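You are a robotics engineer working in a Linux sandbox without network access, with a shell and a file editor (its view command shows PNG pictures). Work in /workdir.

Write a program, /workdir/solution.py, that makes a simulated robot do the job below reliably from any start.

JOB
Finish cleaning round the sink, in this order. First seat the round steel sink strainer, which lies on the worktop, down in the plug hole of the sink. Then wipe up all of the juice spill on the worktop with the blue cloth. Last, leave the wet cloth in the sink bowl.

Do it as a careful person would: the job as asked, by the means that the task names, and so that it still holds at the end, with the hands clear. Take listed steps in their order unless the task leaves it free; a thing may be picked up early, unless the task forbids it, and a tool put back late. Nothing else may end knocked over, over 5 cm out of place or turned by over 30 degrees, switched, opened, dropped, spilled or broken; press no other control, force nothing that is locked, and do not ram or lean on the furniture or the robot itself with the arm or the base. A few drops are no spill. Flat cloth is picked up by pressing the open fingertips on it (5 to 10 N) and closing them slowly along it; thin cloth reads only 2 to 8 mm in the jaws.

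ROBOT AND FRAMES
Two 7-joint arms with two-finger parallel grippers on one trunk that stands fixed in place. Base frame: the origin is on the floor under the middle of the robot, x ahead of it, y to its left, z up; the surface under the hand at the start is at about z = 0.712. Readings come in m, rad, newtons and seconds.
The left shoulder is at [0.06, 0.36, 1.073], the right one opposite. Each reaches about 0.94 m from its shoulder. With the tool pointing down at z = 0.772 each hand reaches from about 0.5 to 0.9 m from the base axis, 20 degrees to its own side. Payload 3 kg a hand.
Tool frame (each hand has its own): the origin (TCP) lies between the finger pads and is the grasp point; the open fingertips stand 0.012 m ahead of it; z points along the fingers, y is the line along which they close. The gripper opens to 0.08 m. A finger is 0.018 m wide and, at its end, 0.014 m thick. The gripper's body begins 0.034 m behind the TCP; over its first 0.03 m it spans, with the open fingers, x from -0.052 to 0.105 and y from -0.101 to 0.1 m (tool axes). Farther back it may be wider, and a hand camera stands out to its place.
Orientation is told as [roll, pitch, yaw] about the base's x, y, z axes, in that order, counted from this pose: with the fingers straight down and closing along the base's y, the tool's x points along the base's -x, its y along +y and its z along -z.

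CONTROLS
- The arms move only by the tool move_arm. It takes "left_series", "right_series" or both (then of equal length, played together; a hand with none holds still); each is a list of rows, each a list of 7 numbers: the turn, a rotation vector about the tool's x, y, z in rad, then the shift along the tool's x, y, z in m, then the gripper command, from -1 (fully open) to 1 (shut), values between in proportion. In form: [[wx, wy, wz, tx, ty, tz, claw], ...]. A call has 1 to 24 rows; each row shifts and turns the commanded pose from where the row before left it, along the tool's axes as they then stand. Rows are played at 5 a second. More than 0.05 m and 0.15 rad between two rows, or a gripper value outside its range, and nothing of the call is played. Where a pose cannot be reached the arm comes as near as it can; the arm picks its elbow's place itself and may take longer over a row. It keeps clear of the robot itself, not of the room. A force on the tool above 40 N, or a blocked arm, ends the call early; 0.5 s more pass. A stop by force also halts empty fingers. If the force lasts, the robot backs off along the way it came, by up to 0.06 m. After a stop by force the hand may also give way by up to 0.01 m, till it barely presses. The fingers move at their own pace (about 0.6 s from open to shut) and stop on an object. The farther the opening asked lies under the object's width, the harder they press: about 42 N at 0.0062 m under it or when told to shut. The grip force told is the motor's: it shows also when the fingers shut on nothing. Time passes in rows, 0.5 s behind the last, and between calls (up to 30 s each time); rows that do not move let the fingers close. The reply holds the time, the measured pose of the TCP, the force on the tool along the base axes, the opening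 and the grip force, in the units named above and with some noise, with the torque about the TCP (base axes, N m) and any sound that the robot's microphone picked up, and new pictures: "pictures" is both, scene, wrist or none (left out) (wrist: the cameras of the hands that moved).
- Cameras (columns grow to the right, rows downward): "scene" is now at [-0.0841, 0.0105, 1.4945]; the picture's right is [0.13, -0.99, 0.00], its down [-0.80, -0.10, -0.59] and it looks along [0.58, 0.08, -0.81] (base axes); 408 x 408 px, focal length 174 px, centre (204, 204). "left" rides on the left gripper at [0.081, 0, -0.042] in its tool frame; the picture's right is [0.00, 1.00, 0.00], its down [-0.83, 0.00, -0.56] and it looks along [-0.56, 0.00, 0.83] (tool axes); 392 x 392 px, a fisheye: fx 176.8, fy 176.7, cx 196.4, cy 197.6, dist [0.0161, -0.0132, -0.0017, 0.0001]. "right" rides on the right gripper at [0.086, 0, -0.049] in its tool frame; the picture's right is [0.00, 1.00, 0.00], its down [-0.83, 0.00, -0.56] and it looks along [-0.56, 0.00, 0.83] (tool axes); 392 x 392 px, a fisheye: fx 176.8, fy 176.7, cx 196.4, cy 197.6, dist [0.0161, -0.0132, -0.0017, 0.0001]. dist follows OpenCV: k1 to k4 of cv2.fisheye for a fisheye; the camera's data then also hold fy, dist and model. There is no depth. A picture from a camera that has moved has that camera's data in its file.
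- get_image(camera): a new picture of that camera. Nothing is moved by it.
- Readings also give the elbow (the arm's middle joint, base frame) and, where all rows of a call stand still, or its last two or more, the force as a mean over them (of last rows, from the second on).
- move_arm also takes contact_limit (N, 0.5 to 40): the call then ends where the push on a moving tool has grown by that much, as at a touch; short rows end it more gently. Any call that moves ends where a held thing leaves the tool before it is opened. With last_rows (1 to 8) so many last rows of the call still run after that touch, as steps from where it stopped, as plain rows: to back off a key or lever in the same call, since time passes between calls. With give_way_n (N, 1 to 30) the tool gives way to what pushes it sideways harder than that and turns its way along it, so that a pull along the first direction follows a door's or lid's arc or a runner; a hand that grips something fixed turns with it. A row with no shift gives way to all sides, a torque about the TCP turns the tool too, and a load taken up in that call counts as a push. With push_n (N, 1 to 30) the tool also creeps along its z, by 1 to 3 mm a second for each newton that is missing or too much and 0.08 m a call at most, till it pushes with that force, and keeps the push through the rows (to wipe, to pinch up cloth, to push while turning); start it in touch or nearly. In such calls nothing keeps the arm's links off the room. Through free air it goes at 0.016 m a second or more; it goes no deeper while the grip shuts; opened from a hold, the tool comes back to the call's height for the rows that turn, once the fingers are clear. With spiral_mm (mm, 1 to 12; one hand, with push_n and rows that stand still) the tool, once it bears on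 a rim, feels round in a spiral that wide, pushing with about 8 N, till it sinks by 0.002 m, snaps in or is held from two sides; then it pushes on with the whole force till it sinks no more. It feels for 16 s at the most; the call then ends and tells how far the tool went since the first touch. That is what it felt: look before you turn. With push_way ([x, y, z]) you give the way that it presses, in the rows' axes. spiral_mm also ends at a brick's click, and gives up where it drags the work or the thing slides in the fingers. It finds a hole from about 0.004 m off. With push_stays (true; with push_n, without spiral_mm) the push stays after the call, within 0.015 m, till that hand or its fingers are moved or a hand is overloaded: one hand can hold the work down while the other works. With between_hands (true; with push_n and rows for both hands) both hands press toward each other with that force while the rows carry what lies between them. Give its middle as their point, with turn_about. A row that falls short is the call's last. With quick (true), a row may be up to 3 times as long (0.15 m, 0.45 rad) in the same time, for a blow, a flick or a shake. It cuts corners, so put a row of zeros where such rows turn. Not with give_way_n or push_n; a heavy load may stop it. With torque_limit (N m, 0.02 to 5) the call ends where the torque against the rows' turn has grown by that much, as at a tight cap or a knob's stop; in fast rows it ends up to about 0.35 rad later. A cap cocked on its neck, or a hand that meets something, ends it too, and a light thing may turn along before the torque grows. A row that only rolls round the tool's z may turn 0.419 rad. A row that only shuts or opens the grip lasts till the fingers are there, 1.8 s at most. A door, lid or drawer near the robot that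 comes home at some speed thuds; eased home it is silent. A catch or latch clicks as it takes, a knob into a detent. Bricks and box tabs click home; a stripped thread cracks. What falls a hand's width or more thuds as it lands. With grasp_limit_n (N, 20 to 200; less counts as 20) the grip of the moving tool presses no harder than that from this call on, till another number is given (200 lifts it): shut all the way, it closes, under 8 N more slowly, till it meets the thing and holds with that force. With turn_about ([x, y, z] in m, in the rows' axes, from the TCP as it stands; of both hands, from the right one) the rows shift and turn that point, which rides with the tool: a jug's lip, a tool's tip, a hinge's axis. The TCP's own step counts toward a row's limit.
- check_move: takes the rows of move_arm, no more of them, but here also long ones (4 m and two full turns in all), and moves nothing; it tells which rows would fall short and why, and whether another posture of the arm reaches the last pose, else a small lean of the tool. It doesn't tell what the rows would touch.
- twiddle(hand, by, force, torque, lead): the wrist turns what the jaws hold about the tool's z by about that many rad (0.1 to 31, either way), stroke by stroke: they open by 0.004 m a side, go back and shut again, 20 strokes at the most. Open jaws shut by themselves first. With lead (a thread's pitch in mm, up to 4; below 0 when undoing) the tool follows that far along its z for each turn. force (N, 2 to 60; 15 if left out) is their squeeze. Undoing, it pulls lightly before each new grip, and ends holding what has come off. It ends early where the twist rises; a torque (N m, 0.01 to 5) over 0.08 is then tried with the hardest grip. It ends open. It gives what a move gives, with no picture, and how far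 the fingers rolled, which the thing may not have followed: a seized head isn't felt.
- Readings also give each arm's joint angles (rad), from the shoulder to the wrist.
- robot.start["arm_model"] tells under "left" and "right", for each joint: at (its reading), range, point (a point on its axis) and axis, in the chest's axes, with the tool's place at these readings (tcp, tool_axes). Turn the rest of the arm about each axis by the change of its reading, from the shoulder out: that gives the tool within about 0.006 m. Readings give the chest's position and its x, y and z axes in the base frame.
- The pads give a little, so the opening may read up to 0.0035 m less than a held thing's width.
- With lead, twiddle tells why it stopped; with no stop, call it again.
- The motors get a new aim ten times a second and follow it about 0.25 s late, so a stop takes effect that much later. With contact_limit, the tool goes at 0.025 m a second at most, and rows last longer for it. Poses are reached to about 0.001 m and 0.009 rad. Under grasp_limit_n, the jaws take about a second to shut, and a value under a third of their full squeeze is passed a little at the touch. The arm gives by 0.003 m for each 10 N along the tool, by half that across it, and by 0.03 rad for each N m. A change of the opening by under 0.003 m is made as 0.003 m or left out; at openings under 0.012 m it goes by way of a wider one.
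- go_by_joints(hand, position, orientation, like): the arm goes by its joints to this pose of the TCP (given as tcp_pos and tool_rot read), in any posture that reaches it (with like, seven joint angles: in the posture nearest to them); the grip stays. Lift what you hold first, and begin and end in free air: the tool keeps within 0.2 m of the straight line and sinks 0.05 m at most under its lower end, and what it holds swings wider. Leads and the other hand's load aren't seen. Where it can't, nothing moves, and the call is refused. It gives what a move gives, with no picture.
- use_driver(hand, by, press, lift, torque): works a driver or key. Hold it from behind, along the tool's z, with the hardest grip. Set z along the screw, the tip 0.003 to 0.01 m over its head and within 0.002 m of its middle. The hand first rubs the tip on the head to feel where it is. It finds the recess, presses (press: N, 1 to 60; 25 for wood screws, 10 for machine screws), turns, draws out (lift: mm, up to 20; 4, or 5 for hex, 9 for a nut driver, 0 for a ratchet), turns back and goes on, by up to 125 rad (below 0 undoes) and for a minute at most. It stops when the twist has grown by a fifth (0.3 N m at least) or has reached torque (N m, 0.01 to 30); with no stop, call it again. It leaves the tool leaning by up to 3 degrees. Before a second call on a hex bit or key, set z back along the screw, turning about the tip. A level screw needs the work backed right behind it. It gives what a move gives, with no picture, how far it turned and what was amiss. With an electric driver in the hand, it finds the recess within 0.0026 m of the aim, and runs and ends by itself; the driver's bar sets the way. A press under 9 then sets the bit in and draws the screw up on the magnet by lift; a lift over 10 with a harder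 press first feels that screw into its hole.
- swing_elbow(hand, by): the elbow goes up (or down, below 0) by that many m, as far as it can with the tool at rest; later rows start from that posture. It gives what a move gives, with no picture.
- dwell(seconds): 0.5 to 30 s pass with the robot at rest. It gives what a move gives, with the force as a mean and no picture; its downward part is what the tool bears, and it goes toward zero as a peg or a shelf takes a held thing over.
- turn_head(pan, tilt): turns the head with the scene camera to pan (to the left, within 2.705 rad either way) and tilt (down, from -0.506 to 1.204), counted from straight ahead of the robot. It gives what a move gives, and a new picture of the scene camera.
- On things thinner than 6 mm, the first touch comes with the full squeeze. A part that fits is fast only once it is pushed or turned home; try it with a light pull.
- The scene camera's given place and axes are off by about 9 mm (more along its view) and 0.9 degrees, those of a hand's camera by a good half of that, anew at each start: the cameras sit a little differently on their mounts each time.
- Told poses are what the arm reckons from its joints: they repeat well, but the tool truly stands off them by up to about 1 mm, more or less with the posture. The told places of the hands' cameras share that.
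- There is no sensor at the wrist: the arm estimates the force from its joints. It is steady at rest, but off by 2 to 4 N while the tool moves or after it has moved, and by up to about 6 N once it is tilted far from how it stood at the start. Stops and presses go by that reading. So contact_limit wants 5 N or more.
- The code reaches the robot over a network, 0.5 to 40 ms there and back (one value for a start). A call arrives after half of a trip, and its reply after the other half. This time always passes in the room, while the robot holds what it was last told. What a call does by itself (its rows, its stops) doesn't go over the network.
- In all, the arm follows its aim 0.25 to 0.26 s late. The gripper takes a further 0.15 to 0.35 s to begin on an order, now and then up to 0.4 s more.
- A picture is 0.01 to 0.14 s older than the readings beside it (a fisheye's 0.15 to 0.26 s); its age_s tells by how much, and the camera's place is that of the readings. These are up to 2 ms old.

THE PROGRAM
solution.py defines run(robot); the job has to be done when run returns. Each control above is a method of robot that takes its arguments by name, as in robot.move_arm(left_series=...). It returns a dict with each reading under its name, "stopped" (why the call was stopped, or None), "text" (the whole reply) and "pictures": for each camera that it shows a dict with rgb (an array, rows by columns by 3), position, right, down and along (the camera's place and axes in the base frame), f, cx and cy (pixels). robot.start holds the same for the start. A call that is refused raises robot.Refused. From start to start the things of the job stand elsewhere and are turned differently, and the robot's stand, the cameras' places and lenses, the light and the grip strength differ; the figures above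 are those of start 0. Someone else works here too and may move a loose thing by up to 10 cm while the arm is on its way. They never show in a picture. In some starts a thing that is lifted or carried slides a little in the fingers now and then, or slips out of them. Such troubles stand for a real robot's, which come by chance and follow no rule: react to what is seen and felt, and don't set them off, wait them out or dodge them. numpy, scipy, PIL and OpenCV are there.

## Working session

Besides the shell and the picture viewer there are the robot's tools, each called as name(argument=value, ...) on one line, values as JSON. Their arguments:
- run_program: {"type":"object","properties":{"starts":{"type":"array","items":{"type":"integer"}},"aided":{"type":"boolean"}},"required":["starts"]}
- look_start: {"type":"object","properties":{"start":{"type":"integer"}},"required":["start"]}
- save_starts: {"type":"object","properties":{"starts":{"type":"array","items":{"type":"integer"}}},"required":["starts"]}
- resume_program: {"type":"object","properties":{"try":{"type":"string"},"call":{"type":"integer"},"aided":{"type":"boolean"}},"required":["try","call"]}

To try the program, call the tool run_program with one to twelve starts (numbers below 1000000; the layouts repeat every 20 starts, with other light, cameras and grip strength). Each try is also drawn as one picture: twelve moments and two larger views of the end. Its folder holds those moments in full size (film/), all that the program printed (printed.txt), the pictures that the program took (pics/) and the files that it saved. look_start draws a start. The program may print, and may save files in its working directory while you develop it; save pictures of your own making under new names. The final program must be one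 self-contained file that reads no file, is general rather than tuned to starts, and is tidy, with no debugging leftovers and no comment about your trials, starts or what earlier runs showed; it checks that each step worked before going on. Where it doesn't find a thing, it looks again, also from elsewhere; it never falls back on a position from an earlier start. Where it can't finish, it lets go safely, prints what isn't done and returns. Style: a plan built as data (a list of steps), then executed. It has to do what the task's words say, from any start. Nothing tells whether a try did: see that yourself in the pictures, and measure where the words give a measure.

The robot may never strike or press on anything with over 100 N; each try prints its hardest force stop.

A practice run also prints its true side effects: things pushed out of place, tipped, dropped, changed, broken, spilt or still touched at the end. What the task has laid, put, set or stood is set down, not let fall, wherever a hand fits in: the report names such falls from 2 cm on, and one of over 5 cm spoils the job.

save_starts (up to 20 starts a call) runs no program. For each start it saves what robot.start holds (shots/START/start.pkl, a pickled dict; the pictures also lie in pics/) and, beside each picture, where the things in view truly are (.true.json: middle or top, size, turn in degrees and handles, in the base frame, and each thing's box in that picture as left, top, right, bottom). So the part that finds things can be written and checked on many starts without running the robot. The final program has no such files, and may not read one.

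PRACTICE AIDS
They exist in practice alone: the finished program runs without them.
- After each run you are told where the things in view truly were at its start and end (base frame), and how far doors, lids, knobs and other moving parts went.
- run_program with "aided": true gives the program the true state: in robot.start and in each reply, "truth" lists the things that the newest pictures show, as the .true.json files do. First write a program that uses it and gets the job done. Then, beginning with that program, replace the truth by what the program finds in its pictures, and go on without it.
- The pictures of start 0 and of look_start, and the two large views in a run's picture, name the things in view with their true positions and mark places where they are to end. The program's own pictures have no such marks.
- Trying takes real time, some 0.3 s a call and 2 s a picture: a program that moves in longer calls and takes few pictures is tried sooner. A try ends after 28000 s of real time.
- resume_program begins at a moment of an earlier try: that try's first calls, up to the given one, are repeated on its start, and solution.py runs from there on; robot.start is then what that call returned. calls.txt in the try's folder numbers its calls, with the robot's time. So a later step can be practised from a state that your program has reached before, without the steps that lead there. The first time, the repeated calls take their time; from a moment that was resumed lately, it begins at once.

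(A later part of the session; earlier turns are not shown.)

View /workdir/v/left0.png

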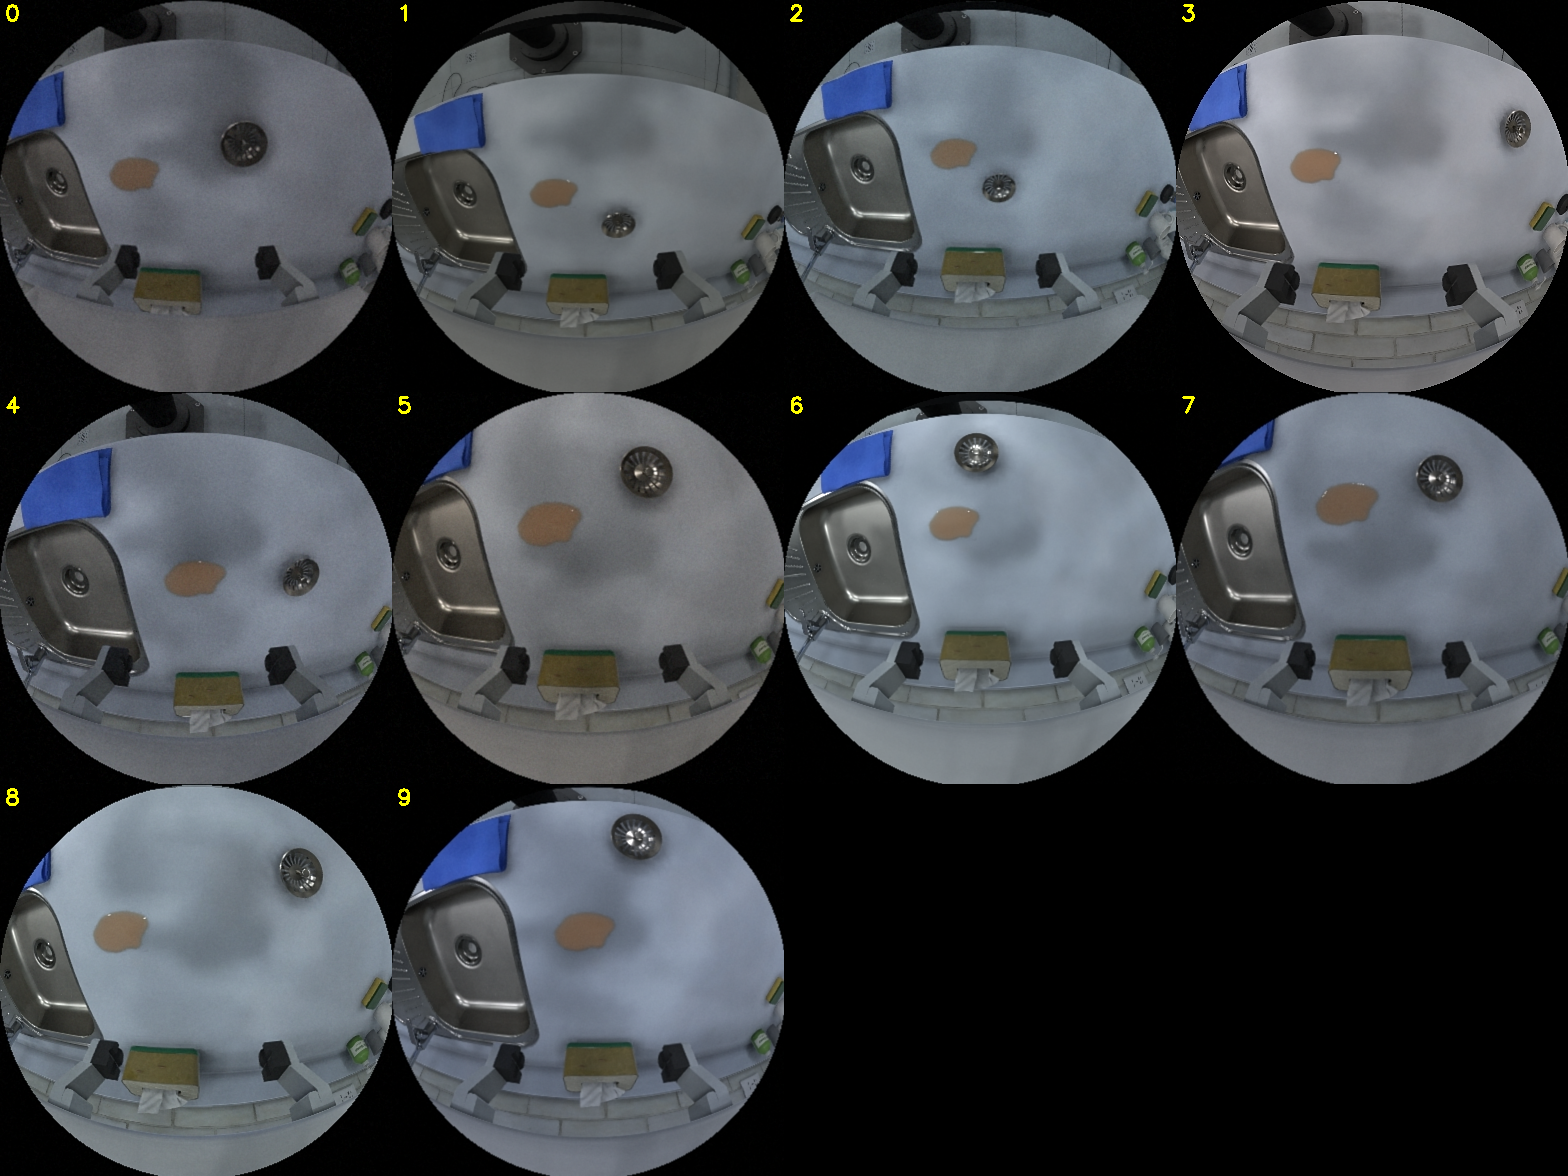

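```bash
cd /workdir; cat > dev.py <<'EOF'
import numpy as np, cv2, json, pickle, glob
def load(png):
    d=json.load(open(png[:-4]+'.json')); d={k:(np.array(v) if isinstance(v,list) else v) for k,v in d.items()}
    d['rgb']=cv2.imread(png)[:,:,::-1].copy(); return d
def project(pic,P):
    d=np.asarray(P,float)-pic['position']
    x,y,z=d@pic['right'],d@pic['down'],d@pic['along']
    if pic.get('model')=='fisheye':
        r=np.hypot(x,y)+1e-12; t=np.arctan2(r,z); k=pic['dist']
        s=t*(1+k[0]*t**2+k[1]*t**4+k[2]*t**6+k[3]*t**8)/r
    else: s=1/np.maximum(z,1e-6)
    return np.stack([pic['cx']+pic['f']*x*s,pic['cy']+pic.get('fy',pic['f'])*y*s],-1)
def top(pic,c,half,z,res,grid=0.05):
    n=int(2*half/res); o=(np.arange(n)-(n-1)/2)*res
    X,Y=np.meshgrid(c[0]-o,c[1]-o,indexing='ij')
    uv=project(pic,np.stack([X,Y,np.full_like(X,z)],-1)).astype(np.float32)
    im=cv2.remap(pic['rgb'],uv[...,0],uv[...,1],cv2.INTER_CUBIC)[:,:,::-1].copy()
    if grid:
        for a in np.arange(-2,2,grid):
            i=int(round((c[0]-a)/res+(n-1)/2)); j=int(round((c[1]-a)/res+(n-1)/2))
            if 0<=i<n: im[i,::4]=(0,255,255); cv2.putText(im,'%.2f'%a,(0,i),0,0.35,(0,255,0))
            if 0<=j<n: im[::4,j]=(0,255,255); cv2.putText(im,'%.2f'%a,(j,10),0,0.35,(0,255,0))
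    return im
def truth(i):
    T={}
    for f in glob.glob(f'shots/{i}/pics/*.true.json'):
        for t in json.load(open(f))['things']: T[t['name']]=t
    return T
EOF
python3 -c "
from dev import *
p=load('shots/0/pics/000_right.png')
a=top(p,(0.62,-0.1),0.35,0.85,0.001); b=top(p,(0.62,-0.1),0.35,0.712,0.001)
cv2.imwrite('v/a.png',np.hstack([a,b]))
"
```

```text
(no output)
```

View /workdir/v/a.png

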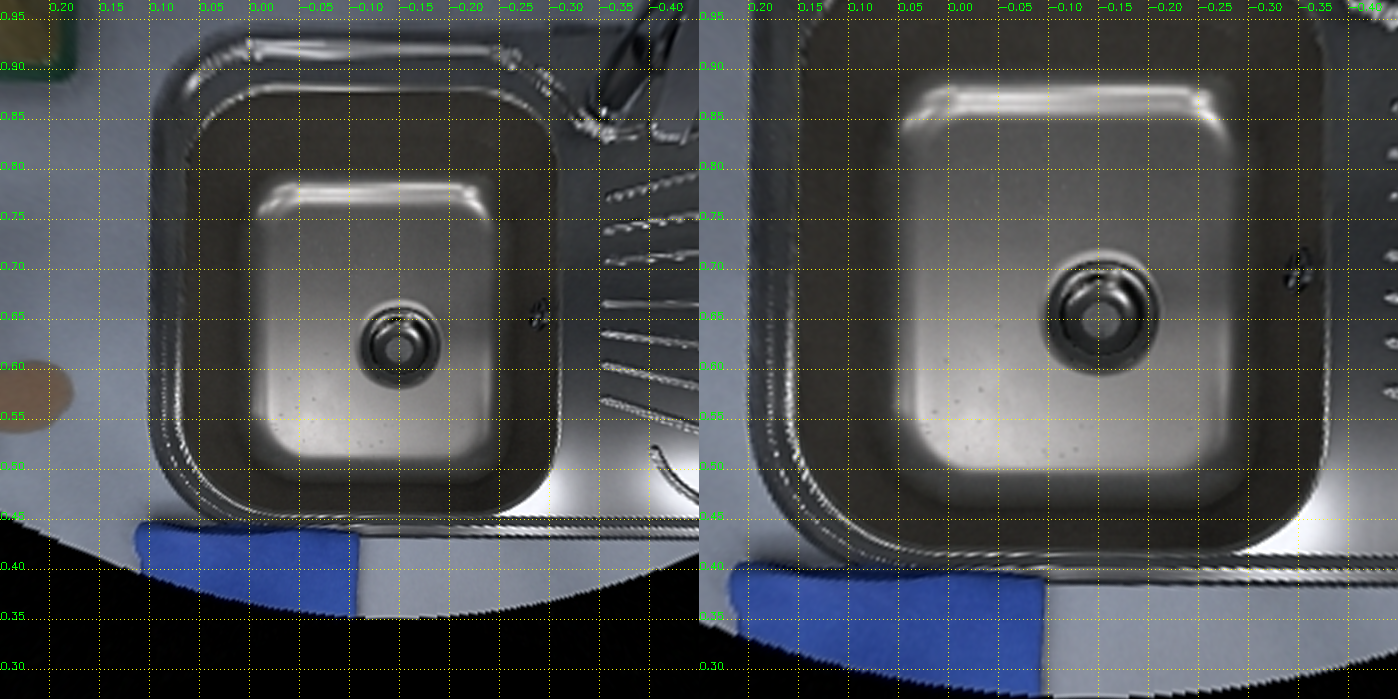

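```bash
cd /workdir; cat > lib0.py <<'EOF'
import numpy as np, cv2, pickle
from scipy.spatial.transform import Rotation as Rot
DOWN=np.diag([-1.,1.,-1.])
def ori(roll=0.,pitch=0.,yaw=0.):
    return Rot.from_euler('xyz',[roll,pitch,yaw]).as_matrix()@DOWN
class Arm:
    def __init__(s,robot,side,st):
        s.robot,s.side,s.st=robot,side,st; s.claw=-1.
    @property
    def p(s): return np.array(s.st['r'][s.side+'_tcp_pos'])
    @property
    def R(s): return ori(*s.st['r'][s.side+'_tool_rot'])
    def get(s,k): return s.st['r'][s.side+'_'+k]
    def rows(s,pts,R1=None,step=0.04,claw=None):
        p,R=s.p,s.R; out=[]
        if claw is not None: s.claw=claw
        for k,q in enumerate(pts):
            q=np.array(q,float)
            w=Rot.from_matrix(R.T@(R if R1 is None else R1)).as_rotvec()
            n=max(1,int(np.ceil(max(np.linalg.norm(q-p)/step,np.linalg.norm(w)/0.13))))
            d=(q-p)/n
            for i in range(n):
                out.append([*(w/n),*(R.T@d),s.claw]); R=R@Rot.from_rotvec(w/n).as_matrix()
            p=q
        return [[float(x) for x in r] for r in out]
    def play(s,rows,tag='',**kw):
        for i in range(0,len(rows),24):
            r=s.robot.move_arm(**{s.side+'_series':rows[i:i+24]},**kw)
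            s.st['r']={**s.st['r'],**r}
            print(tag,s.side,'t',r['t'],'p',s.get('tcp_pos'),'rot',s.get('tool_rot'),'F',s.get('ft_force'),'open',s.get('opening'),s.get('gripper_force'),'STOP' if r['stopped'] else '',r['stopped'] or '')
            if r['stopped']: break
        return r
    def go(s,p,R=None,step=0.04,claw=None,tag='',**kw):
        return s.play(s.rows([p],R,step,claw),tag=tag+' go '+str(np.round(p,4)),**kw)
    def grip(s,claw,n=1,**kw):
        s.claw=claw
        return s.play([[0,0,0,0,0,0,claw]]*n,tag='grip',**kw)
    def look(s,cam=None):
        r=s.robot.get_image(camera=cam or s.side)
        s.st['truth']=r.get('truth')
        return r['pictures'][cam or s.side]
def claw_for(w): return float(np.clip(1-w/0.04,-1,1))
def setup(robot):
    st={'r':dict(robot.start)}
    T={t['name']:t for t in robot.start.get('truth',[])} if isinstance(robot.start.get('truth'),list) else robot.start.get('truth')
    return Arm(robot,'left',st),Arm(robot,'right',st),T
EOF
cat > e1.py <<'EOF'
def run(robot):
    L,R,T=setup(robot)
    print(robot.start['truth'])
    S=np.array(T['sink strainer']['centre']); H=np.array(T['plug hole']['top']); C=np.array(T['blue cloth']['centre'])
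    r=L.go([S[0],S[1],1.0],ori()); print(r['text']); print(r.keys()); L.look()
    L.go([S[0]+0.03,S[1],0.94],ori()); L.look()
    L.go([S[0],S[1],0.91],ori()); L.look()
    L.go([S[0]-0.04,S[1],0.90],ori(0,-0.5,0)); L.look()
    L.go([S[0],S[1],0.95],ori(0,0,0.8)); L.look()
    L.go([C[0]+0.05,C[1]+0.05,1.02],ori()); L.look()
    L.go([0.55,0.3,1.05],ori()); L.look()
    R.go([H[0],H[1],0.95],ori()); R.look()
    R.go([H[0],H[1],0.82],ori()); R.look()
    R.go([H[0],H[1],0.76],ori()); R.look()
    R.look('scene')
    R.go([H[0],H[1],1.0],ori())
EOF
cat lib0.py e1.py > solution.py
```

```text
(no output)
```

run_program(starts=[0], aided=true)

```text
start 0: the program ran to its end; ended at 19 s after 22 calls; force stops 0; side effects: none; picture: runs/002_start0/film.png
truly, at the start (base frame, m): sink strainer middle [0.505, 0.427, 0.865], turned 92.0 degrees; plug hole top [0.658, -0.15, 0.682], turned -90.0 degrees; blue cloth middle [0.394, -0.003, 0.856], its own corners [[0.345, 0.11, 0.851], [0.347, 0.092, 0.86], [0.361, 0.107, 0.857], [0.359, 0.102, 0.855]], 27% lying open; sink bowl top [0.676, -0.117, 0.712], turned -90.0 degrees; tap spout middle [0.829, -0.318, 1.123], turned to 0.0 degrees (shut 0.0, open 100.0); tap lever middle [0.82, -0.351, 0.944], turned to -0.0 degrees (shut 0.0, open 24.0)
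truly, at the end (base frame, m): sink strainer middle [0.505, 0.427, 0.865], turned 92.0 degrees; plug hole top [0.658, -0.15, 0.682], turned -90.0 degrees; blue cloth middle [0.394, -0.003, 0.856], its own corners [[0.345, 0.11, 0.851], [0.347, 0.092, 0.86], [0.361, 0.107, 0.857], [0.359, 0.102, 0.855]], 27% lying open; sink bowl top [0.676, -0.117, 0.712], turned -90.0 degrees; tap lever middle [0.82, -0.351, 0.944], turned to -0.0 degrees (shut 0.0, open 24.0); tap spout middle [0.829, -0.318, 1.123], turned to 0.0 degrees (shut 0.0, open 100.0); tissue middle [0.942, 0.271, 0.955], its own corners [[0.916, 0.339, 0.929], [0.945, 0.233, 0.927], [0.934, 0.216, 1.025], [0.955, 0.336, 0.972]], 24% lying open; tissue box lid middle [0.942, 0.268, 0.954], turned -90.0 degrees; tissue box middle [0.942, 0.268, 0.903], turned -90.0 degrees
truly, parts that move: tap spout turns from 0 (shut) to 100 (open) degrees: 0 at the start, 0 to 0 on the way, 0 at the end; tap lever turns from 0 (shut) to 24 (open) degrees: -0 at the start, -0 to -0 on the way, -0 at the end
1
left_tcp_pos: [0.5048, 0.4266, 0.9996]
left_tool_rot: [-0.001, 0.0, 0.0]
left_ft_force: [-0.2, -0.5, -1.2]
left_torque: [0.12, -0.05, 0.11]
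left_opening: 0.08
left_gripper_force: 0.1
left_joint angles: [-0.052, -0.195, -0.096, 2.489, -0.023, 0.848, -0.133]
left_elbow: [0.078, 0.3691, 1.3988]
right_tcp_pos: [0.633, -0.1422, 1.1405]
right_tool_rot: [-0.002, 0.0, -0.002]
right_ft_force: [0.0, -0.1, 0.3]
right_torque: [0.05, 0.0, -0.04]
right_opening: 0.08
right_gripper_force: 0.1
right_joint angles: [0.291, 0.166, 0.079, 1.677, -0.014, 1.299, 0.374]
right_elbow: [0.1858, -0.3159, 1.371]
left joints allow a turn about the tool's z of: [4.189, -2.269]
chest position: [-0.0002, -0.0003, 1.073]
chest axes: [[1.0, 0.0, 0.0001], [0.0, 1.0, 0.0002], [-0.0001, -0.0002, 1.0]]
head pan, tilt: [0.129, 0.942]
dict_keys(['stopped', 'text', 't', 'left_tcp_pos', 'left_tool_rot', 'left_ft_force', 'left_torque', 'left_opening', 'left_gripper_force', 'left_joint angles', 'left_elbow', 'right_tcp_pos', 'right_tool_rot', 'right_ft_force', 'right_torque', 'right_opening', 'right_gripper_force', 'right_joint angles', 'right_elbow', "left joints allow a turn about the tool's z of", 'chest position', 'chest axes', 'head pan, tilt', 'truth', 'pictures'])
 go [0.535 0.427 0.94 ] left t 2.1 p [0.5349, 0.427, 0.9405] rot [0.0, 0.004, 0.002] F [1.2, -0.5, -1.2] open 0.08 0.1  
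 go [0.505 0.427 0.91 ] left t 3.1 p [0.5054, 0.4277, 0.9097] rot [0.0, 0.0, 0.002] F [0.0, 0.3, -2.4] open 0.08 0.1  
 go [0.465 0.427 0.9  ] left t 6.0 p [0.4648, 0.4274, 0.8997] rot [0.004, -0.501, -0.005] F [1.5, 1.3, -2.2] open 0.08 0.0  
 go [0.505 0.427 0.95 ] left t 8.7 p [0.5047, 0.4266, 0.9502] rot [0.001, 0.002, 0.798] F [0.1, 0.4, -1.8] open 0.08 0.1  
 go [0.444 0.047 1.02 ] left t 11.4 p [0.4433, 0.0474, 1.0204] rot [-0.002, -0.004, 0.0] F [0.5, 0.8, -1.3] open 0.08 0.0  
 go [0.55 0.3  1.05] left t 13.3 p [0.551, 0.2995, 1.0499] rot [-0.002, -0.002, -0.004] F [-0.6, -0.3, -0.8] open 0.08 0.1  
 go [ 0.658 -0.15   0.95 ] right t 15.0 p [0.6582, -0.1502, 0.9496] rot [-0.002, 0.002, 0.0] F [-0.1, -0.4, -0.1] open 0.08 0.0  
 go [ 0.658 -0.15   0.82 ] right t 16.4 p [0.6585, -0.1487, 0.8206] rot [-0.002, 0.0, 0.0] F [-0.2, -1.3, 0.9] open 0.08 0.0  
 go [ 0.658 -0.15   0.76 ] right t 17.4 p [0.658, -0.1495, 0.7599] rot [0.007, -0.004, 0.0] F [0.2, -0.1, 0.3] open 0.08 0.0  
 go [ 0.658 -0.15   1.   ] right t 19.3 p [0.658, -0.1507, 1.0] rot [-0.002, -0.002, -0.002] F [-0.4, -1.5, -0.8] open 0.08 0.0
```

```bash
cd /workdir; ls runs/002_start0 runs/002_start0/pics; cat runs/002_start0/calls.txt | cut -c1-150 | head; cat > mont.py <<'EOF'
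import sys,glob,cv2,numpy as np
def mont(files,out,cols=4,scale=1.0):
    ims=[]
    for f in files:
        im=cv2.imread(f); s=int(392*scale); im=cv2.resize(im,(s,int(s*im.shape[0]/im.shape[1])),interpolation=cv2.INTER_CUBIC)
        cv2.putText(im,f.split('/')[-1][:-4],(3,14),0,0.5,(0,255,255),1); ims.append(im)
    h=max(i.shape[0] for i in ims); ims=[cv2.copyMakeBorder(i,0,h-i.shape[0],0,0,0) for i in ims]
    while len(ims)%cols: ims.append(ims[0]*0)
    cv2.imwrite(out,np.vstack([np.hstack(ims[i:i+cols]) for i in range(0,len(ims),cols)]))
if __name__=='__main__':
    mont(sys.argv[3:],'v/a.png',int(sys.argv[1]),float(sys.argv[2]))
EOF
python3 mont.py 4 1.1 $(ls runs/002_start0/pics/*.png | grep -v 000_)
```

```text
runs/002_start0:
calls.txt
film
film.png
pics
printed.txt
solution.py

runs/002_start0/pics:
000_left.json
000_left.png
000_right.json
000_right.png
000_scene.json
000_scene.png
002_left.json
002_left.png
004_left.json
004_left.png
006_left.json
006_left.png
009_left.json
009_left.png
011_left.json
011_left.png
014_left.json
014_left.png
016_left.json
016_left.png
018_right.json
018_right.png
021_right.json
021_right.png
023_right.json
023_right.png
024_scene.json
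024_scene.png
1 1.1 s move_arm
2 1.2 s get_image
3 2.1 s move_arm
4 2.1 s get_image
5 3.1 s move_arm
6 3.1 s get_image
7 6.0 s move_arm
8 6.0 s get_image
9 8.7 s move_arm
10 8.7 s get_image
```

View /workdir/v/a.png

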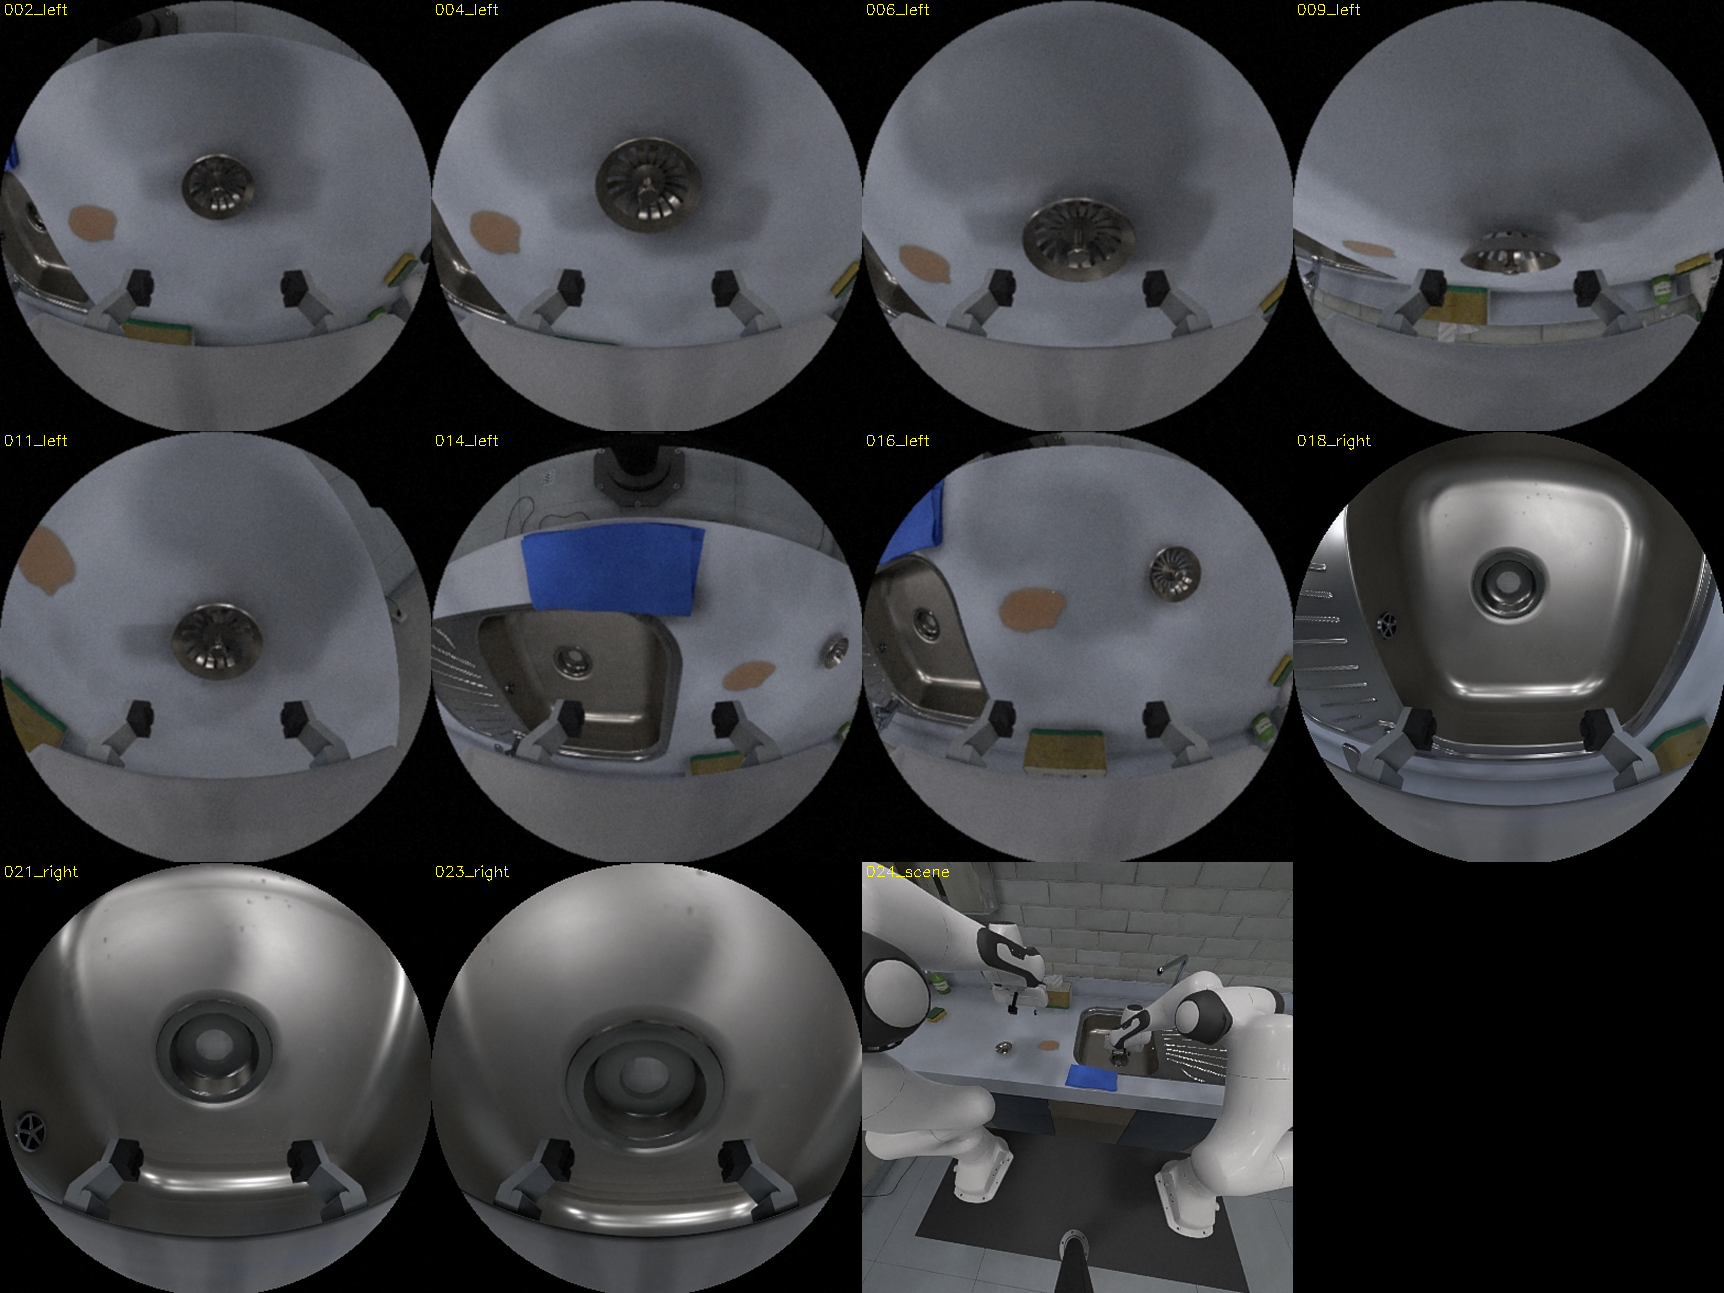

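```bash
cd /workdir; python3 -c "
from dev import *
D='runs/002_start0/pics/'
def virt(pic,c,half=0.05,n=500):
    c=np.array(c); a=c-pic['position']; a/=np.linalg.norm(a); r=np.cross(a,[0,0,1.]); r/=np.linalg.norm(r); d=np.cross(a,r)
    o=np.linspace(-half,half,n); U,V=np.meshgrid(o,o)
    uv=project(pic,c+U[...,None]*r+V[...,None]*d).astype(np.float32)
    im=cv2.remap(pic['rgb'],uv[...,0],uv[...,1],cv2.INTER_CUBIC)[:,:,::-1]
    im=(255*(im/255.)**0.6).astype(np.uint8).copy()
    for z in np.arange(c[2]-0.02,c[2]+0.021,0.01):
        q=np.array([c[0],c[1],z])-pic['position']; q=q/(q@a)*np.linalg.norm(c-pic['position'])
        j=int((q@d+half)/(2*half)*n); cv2.line(im,(n//2-4,j),(n//2+4,j),(0,0,255)); cv2.putText(im,'%.3f'%z,(0,j),0,0.35,(0,255,0))
    return im
ims=[virt(load(D+f+'.png'),[0.505,0.427,0.87]) for f in ['004_left','006_left','009_left']]
ims2=[top(load(D+f+'.png'),[0.658,-0.15],0.0625,z,0.00025,0.02) for f,z in [('021_right',0.708),('023_right',0.708),('023_right',0.682)]]
cv2.imwrite('v/a.png',np.vstack([np.hstack(ims),np.hstack(ims2)]))
"
```

```text
(no output)
```

View /workdir/v/a.png

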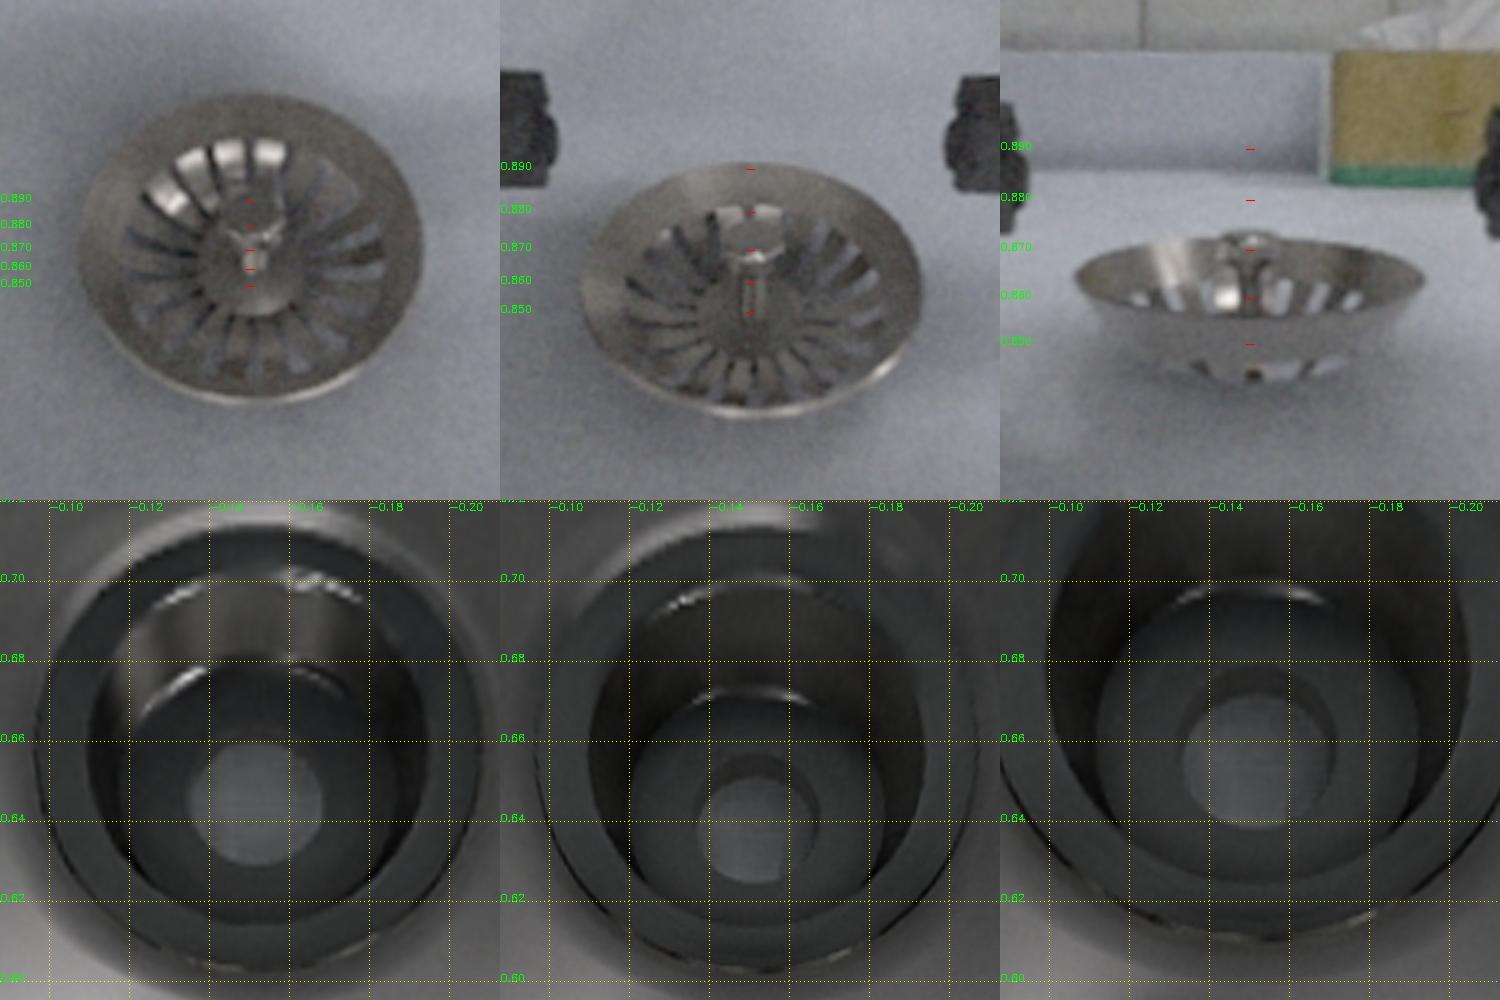

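```bash
cd /workdir; cat > e2.py <<'EOF'
def tr(A,name):
    A.look()
    for t in A.st['truth']:
        if t['name']==name:
            print('   TRUTH',{k:v for k,v in t.items() if k not in('box','own_corners')}); return t
def run(robot):
    L,R,T=setup(robot)
    S=np.array(T['sink strainer']['centre']); H=np.array(T['plug hole']['top']); C=np.array(T['blue cloth']['centre'])
    L.go([S[0],S[1],0.92],ori(),claw=claw_for(0.032))
    L.go([S[0],S[1],0.878],ori(),step=0.01,contact_limit=6); tr(L,'sink strainer')
    L.grip(1.0,3); tr(L,'sink strainer')
    L.go([S[0],S[1],0.90],ori(),step=0.01); tr(L,'sink strainer')
    P=[H[0]-0.2,H[1]+0.36]
    L.go([P[0],P[1],0.90],ori(),step=0.02); tr(L,'sink strainer')
    L.go([P[0],P[1],0.87],ori(),step=0.004,contact_limit=6); tr(L,'sink strainer')
    L.grip(claw_for(0.032),2); tr(L,'sink strainer')
    L.go([P[0],P[1],0.95],ori()); t=tr(L,'sink strainer')
    L.go([0.5,0.5,1.05],ori())
    S=np.array(t['centre'])
    R.go([S[0],S[1],1.0],ori(0,0,0.0),claw=claw_for(0.032))
    R.go([S[0],S[1],0.92],ori())
    R.go([S[0],S[1],0.878],ori(),step=0.01,contact_limit=6); tr(R,'sink strainer')
    R.grip(1.0,3); tr(R,'sink strainer')
    R.go([S[0],S[1],0.91],ori(),step=0.01); tr(R,'sink strainer')
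    R.go([H[0],H[1],0.91],ori(),step=0.02); tr(R,'sink strainer')
    R.go([H[0],H[1],0.75],ori(),step=0.02); tr(R,'sink strainer')
    R.go([H[0],H[1],0.70],ori(),step=0.004,contact_limit=6); tr(R,'sink strainer')
    R.grip(claw_for(0.032),2); tr(R,'sink strainer')
    R.go([H[0],H[1],0.78],ori(),step=0.02); tr(R,'sink strainer')
    R.go([H[0],H[1],1.0],ori()); tr(R,'sink strainer')
    R.go([0.5,-0.4,1.05],ori())
EOF
cat lib0.py e2.py > solution.py
```

```text
(no output)
```

run_program(starts=[0], aided=true)

```text
start 0: the program ran to its end; ended at 43 s after 38 calls; force stops 1, the hardest at 40 N; side effects: none; picture: runs/003_start0/film.png
truly, at the start (base frame, m): sink strainer middle [0.505, 0.427, 0.865], turned 92.0 degrees; plug hole top [0.658, -0.15, 0.682], turned -90.0 degrees; blue cloth middle [0.394, -0.003, 0.856], its own corners [[0.345, 0.11, 0.851], [0.347, 0.092, 0.86], [0.361, 0.107, 0.857], [0.359, 0.102, 0.855]], 27% lying open; sink bowl top [0.676, -0.117, 0.712], turned -90.0 degrees; tap spout middle [0.829, -0.318, 1.123], turned to 0.0 degrees (shut 0.0, open 100.0); tap lever middle [0.82, -0.351, 0.944], turned to -0.0 degrees (shut 0.0, open 24.0)
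truly, at the end (base frame, m): sink strainer middle [0.424, 0.456, 0.865], turned 93.0 degrees; plug hole top [0.658, -0.15, 0.682], turned -90.0 degrees; blue cloth middle [0.394, -0.003, 0.856], its own corners [[0.345, 0.11, 0.851], [0.347, 0.092, 0.86], [0.361, 0.107, 0.857], [0.359, 0.102, 0.855]], 27% lying open; sink bowl top [0.676, -0.117, 0.712], turned -90.0 degrees; tap lever middle [0.82, -0.351, 0.944], turned to -0.0 degrees (shut 0.0, open 24.0); tap spout middle [0.829, -0.318, 1.123], turned to 0.0 degrees (shut 0.0, open 100.0)
truly, parts that move: tap spout turns from 0 (shut) to 100 (open) degrees: 0 at the start, 0 to 0 on the way, 0 at the end; tap lever turns from 0 (shut) to 24 (open) degrees: -0 at the start, -0 to -0 on the way, -0 at the end
handles': [[0.424, 0.456, 0.877]]}
 go [0.424 0.456 0.91 ] right t 23.7 p [0.4825, 0.3199, 1.0367] rot [0.07, -0.016, 0.003] F [-4.4, -20.8, 6.6] open 0.0 29.7  
   TRUTH {'name': 'sink strainer', 'centre': [0.424, 0.456, 0.865], 'size': [0.078, 0.075, 0.031], 'yaw': 93.0, 'tilt': 0, 'foot_top_z': [0.85, 0.881], 'handles': [[0.424, 0.456, 0.877]]}
 go [ 0.658 -0.15   0.91 ] right t 29.2 p [0.6354, -0.1235, 0.932] rot [-0.035, 0.005, 0.003] F [-0.7, 0.4, 1.5] open 0.0 29.0  
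 go [ 0.658 -0.15   0.91 ] right t 30.1 p [0.6484, -0.1596, 0.9239] rot [-0.044, 0.012, 0.002] F [-0.3, -0.1, 0.4] open 0.0 29.4  
   TRUTH {'name': 'sink strainer', 'centre': [0.424, 0.456, 0.865], 'size': [0.078, 0.075, 0.031], 'yaw': 93.0, 'tilt': 0, 'foot_top_z': [0.85, 0.881], 'handles': [[0.424, 0.456, 0.877]]}
 go [ 0.658 -0.15   0.75 ] right t 32.5 p [0.6586, -0.1509, 0.7506] rot [0.002, -0.003, -0.003] F [-0.7, -0.9, 1.6] open 0.0 29.7  
   TRUTH {'name': 'sink strainer', 'centre': [0.424, 0.456, 0.865], 'size': [0.078, 0.075, 0.031], 'yaw': 93.0, 'tilt': 0, 'foot_top_z': [0.85, 0.881], 'handles': [[0.424, 0.456, 0.877]]}
 go [ 0.658 -0.15   0.7  ] right t 35.7 p [0.6581, -0.1495, 0.6997] rot [0.002, -0.003, -0.003] F [0.6, -0.1, 0.9] open 0.0 29.6  
   TRUTH {'name': 'sink strainer', 'centre': [0.424, 0.456, 0.865], 'size': [0.078, 0.075, 0.031], 'yaw': 93.0, 'tilt': 0, 'foot_top_z': [0.85, 0.881], 'handles': [[0.424, 0.456, 0.877]]}
grip right t 37.0 p [0.6581, -0.1494, 0.6996] rot [-0.007, -0.005, -0.004] F [0.6, 0.1, 1.0] open 0.032 0.1  
   TRUTH {'name': 'sink strainer', 'centre': [0.424, 0.456, 0.865], 'size': [0.078, 0.075, 0.031], 'yaw': 93.0, 'tilt': 0, 'foot_top_z': [0.85, 0.881], 'handles': [[0.424, 0.456, 0.877]]}
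 go [ 0.658 -0.15   0.78 ] right t 38.6 p [0.6585, -0.1508, 0.7798] rot [-0.002, 0.002, -0.002] F [0.0, -1.4, -0.2] open 0.032 0.0  
   TRUTH {'name': 'sink strainer', 'centre': [0.424, 0.456, 0.865], 'size': [0.078, 0.075, 0.031], 'yaw': 93.0, 'tilt': 0, 'foot_top_z': [0.85, 0.881], 'handles': [[0.424, 0.456, 0.877]]}
 go [ 0.658 -0.15   1.   ] right t 40.3 p [0.6582, -0.1509, 1.0005] rot [0.007, 0.003, 0.007] F [0.2, 0.2, -0.3] open 0.032 0.0  
   TRUTH {'name': 'sink strainer', 'centre': [0.424, 0.456, 0.865], 'size': [0.078, 0.075, 0.031], 'yaw': 93.0, 'tilt': 0, 'foot_top_z': [0.85, 0.881], 'handles': [[0.424, 0.456, 0.877]]}
 go [ 0.5  -0.4   1.05] right t 42.6 p [0.4992, -0.3997, 1.0499] rot [0.002, 0.0, -0.001] F [0.6, 0.1, -0.4] open 0.032 0.0
```

```bash
cd /workdir; sed "s/[',]//g; s/name: sink strainer//; s/size: \[[^]]*\]//" runs/003_start0/printed.txt | head -26 | cut -c1-260; python3 mont.py 4 1.0 $(ls runs/003_start0/pics/*.png | grep -v 000_ | head -8)
```

```text
 go [0.505 0.427 0.92 ] left t 1.5 p [0.5043 0.4274 0.9197] rot [-0.002 -0.003 0.0] F [0.7 -0.4 -1.5] open 0.032 0.2  
 go [0.505 0.427 0.878] left t 3.7 p [0.5051 0.4266 0.8784] rot [-0.002 0.007 0.0] F [1.4 0.3 0.0] open 0.032 0.1  
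   TRUTH { centre: [0.424 0.456 0.865]  yaw: 93.0 tilt: 0 foot_top_z: [0.85 0.881] handles: [[0.424 0.456 0.877]]}
grip left t 5.3 p [0.5051 0.4266 0.8784] rot [-0.002 0.007 0.0] F [1.5 0.3 -0.1] open 0.0 30.7  
   TRUTH { centre: [0.424 0.456 0.865]  yaw: 93.0 tilt: 0 foot_top_z: [0.85 0.881] handles: [[0.424 0.456 0.877]]}
 go [0.505 0.427 0.9  ] left t 6.4 p [0.5051 0.4262 0.9] rot [0.0 -0.002 0.0] F [0.1 0.9 0.2] open 0.0 31.2  
   TRUTH { centre: [0.424 0.456 0.865]  yaw: 93.0 tilt: 0 foot_top_z: [0.85 0.881] handles: [[0.424 0.456 0.877]]}
 go [0.458 0.21  0.9  ] left t 9.4 p [0.4581 0.2111 0.8991] rot [0.002 -0.002 0.002] F [0.4 1.0 -1.8] open 0.0 31.1  
   TRUTH { centre: [0.424 0.456 0.865]  yaw: 93.0 tilt: 0 foot_top_z: [0.85 0.881] handles: [[0.424 0.456 0.877]]}
 go [0.458 0.21  0.87 ] left t 11.6 p [0.4582 0.21 0.8705] rot [0.0 -0.002 0.0] F [0.0 1.0 -0.5] open 0.0 30.8  
   TRUTH { centre: [0.424 0.456 0.865]  yaw: 93.0 tilt: 0 foot_top_z: [0.85 0.881] handles: [[0.424 0.456 0.877]]}
grip left t 13.1 p [0.4582 0.21 0.8706] rot [0.0 -0.002 0.0] F [0.0 1.0 -0.6] open 0.032 0.1  
   TRUTH { centre: [0.424 0.456 0.865]  yaw: 93.0 tilt: 0 foot_top_z: [0.85 0.881] handles: [[0.424 0.456 0.877]]}
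 go [0.458 0.21  0.95 ] left t 14.1 p [0.4582 0.2096 0.9498] rot [0.0 -0.004 0.0] F [1.0 -0.9 -1.8] open 0.032 0.0  
   TRUTH { centre: [0.424 0.456 0.865]  yaw: 93.0 tilt: 0 foot_top_z: [0.85 0.881] handles: [[0.424 0.456 0.877]]}
 go [0.5  0.5  1.05] left t 16.2 p [0.5008 0.5005 1.0501] rot [0.002 0.007 -0.004] F [0.4 0.4 -2.9] open 0.032 0.0  
 go [0.424 0.456 1.   ] right t 19.7 p [0.4822 0.313 1.0413] rot [0.045 -0.015 0.009] F [-0.4 -5.8 1.0] open 0.0324 0.1 STOP stopped in row 14 (right hand): the force on the tool passed its limit at 40 N (the readings are from after the stop) (hand on the othe
 go [0.424 0.456 0.92 ] right t 20.5 p [0.4827 0.3154 1.0398] rot [0.047 -0.014 0.007] F [-3.0 -13.3 3.0] open 0.0324 0.1  
 go [0.424 0.456 0.878] right t 21.2 p [0.4826 0.3181 1.0383] rot [0.061 -0.016 0.003] F [-3.0 -16.0 3.5] open 0.0324 0.1  
   TRUTH { centre: [0.424 0.456 0.865]  yaw: 93.0 tilt: 0 foot_top_z: [0.85 0.881] handles: [[0.424 0.456 0.877]]}
grip right t 22.7 p [0.4816 0.3168 1.0373] rot [0.061 -0.017 0.002] F [-0.9 -15.0 3.4] open 0.0 29.0  
   TRUTH { centre: [0.424 0.456 0.865]  yaw: 93.0 tilt: 0 foot_top_z: [0.85 0.881] handles: [[0.424 0.456 0.877]]}
 go [0.424 0.456 0.91 ] right t 23.7 p [0.4825 0.3199 1.0367] rot [0.07 -0.016 0.003] F [-4.4 -20.8 6.6] open 0.0 29.7  
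   TRUTH { centre: [0.424 0.456 0.865]  yaw: 93.0 tilt: 0 foot_top_z: [0.85 0.881] handles: [[0.424 0.456 0.877]]}
 go [ 0.658 -0.15   0.91 ] right t 29.2 p [0.6354 -0.1235 0.932] rot [-0.035 0.005 0.003] F [-0.7 0.4 1.5] open 0.0 29.0  
 go [ 0.658 -0.15   0.91 ] right t 30.1 p [0.6484 -0.1596 0.9239] rot [-0.044 0.012 0.002] F [-0.3 -0.1 0.4] open 0.0 29.4  
```

View /workdir/v/a.png

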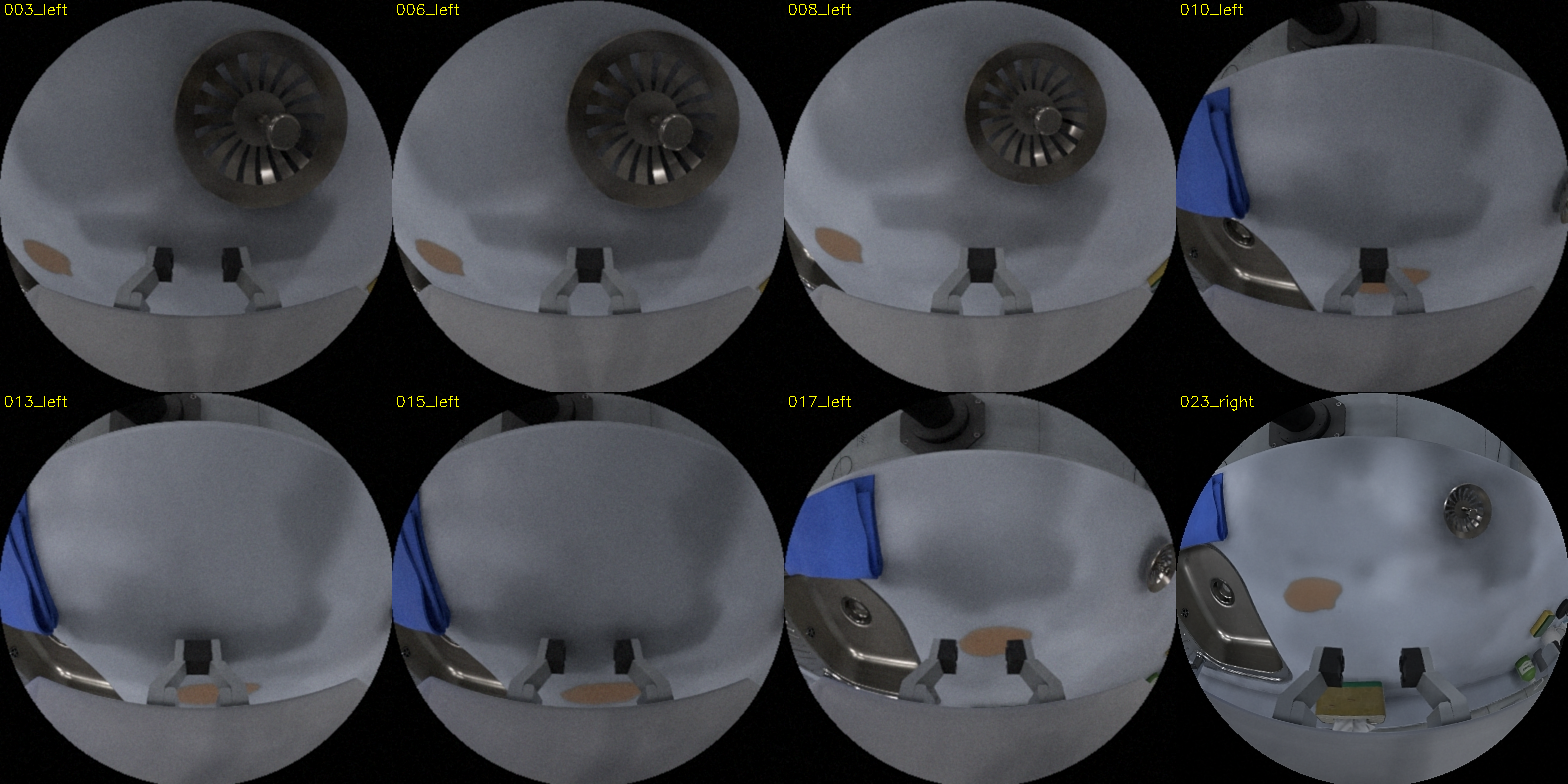

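```bash
cd /workdir; cat > e2.py <<'EOF'
def tr(A,name='sink strainer'):
    A.look()
    for t in A.st['truth']:
        if t['name']==name:
            print('   TRUTH',{k:v for k,v in t.items() if k not in('box','own_corners','size','name')}); return t
def pick(A,S):
    A.go([S[0],S[1],0.93],ori(),claw=claw_for(0.032))
    for k in range(3):
        S2=np.array(tr(A)['centre'])
        if np.linalg.norm(S2[:2]-S[:2])<0.001: break
        S=S2; A.go([S[0],S[1],0.93],ori())
    A.go([S[0],S[1],0.878],ori(),step=0.01,contact_limit=6); tr(A)
    A.grip(1.0,3); tr(A)
    A.go([S[0],S[1],0.90],ori(),step=0.01); tr(A)
def run(robot):
    L,R,T=setup(robot)
    S=np.array(T['sink strainer']['centre']); H=np.array(T['plug hole']['top']); C=np.array(T['blue cloth']['centre'])
    pick(L,S)
    P=[H[0]-0.2,H[1]+0.36]
    L.go([P[0],P[1],0.90],ori(),step=0.02); tr(L)
    L.go([P[0],P[1],0.87],ori(),step=0.004,contact_limit=6); tr(L)
    L.grip(claw_for(0.032),2); tr(L)
    L.go([P[0],P[1],0.95],ori()); t=tr(L)
    L.go([0.45,0.65,1.1],ori())
    S=np.array(t['centre'])
    if S[1]>0.3: return
    R.go([S[0],S[1],1.0],ori(0,0,0.0),claw=claw_for(0.032))
    pick(R,S)
    R.go([H[0],H[1],0.91],ori(),step=0.02); tr(R)
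    R.go([H[0],H[1],0.75],ori(),step=0.02); tr(R)
    R.go([H[0],H[1],0.70],ori(),step=0.004,contact_limit=6); tr(R)
    R.grip(claw_for(0.032),2); tr(R)
    R.go([H[0],H[1],0.78],ori(),step=0.02); tr(R)
    R.go([H[0],H[1],1.0],ori()); tr(R)
    R.go([0.45,-0.5,1.05],ori())
EOF
cat lib0.py e2.py > solution.py
cat > show.sh <<'EOF'
#!/bin/bash
sed "s/[',]//g" $1/printed.txt | cut -c1-${2:-230}
EOF
chmod +x show.sh
```

```text
(no output)
```

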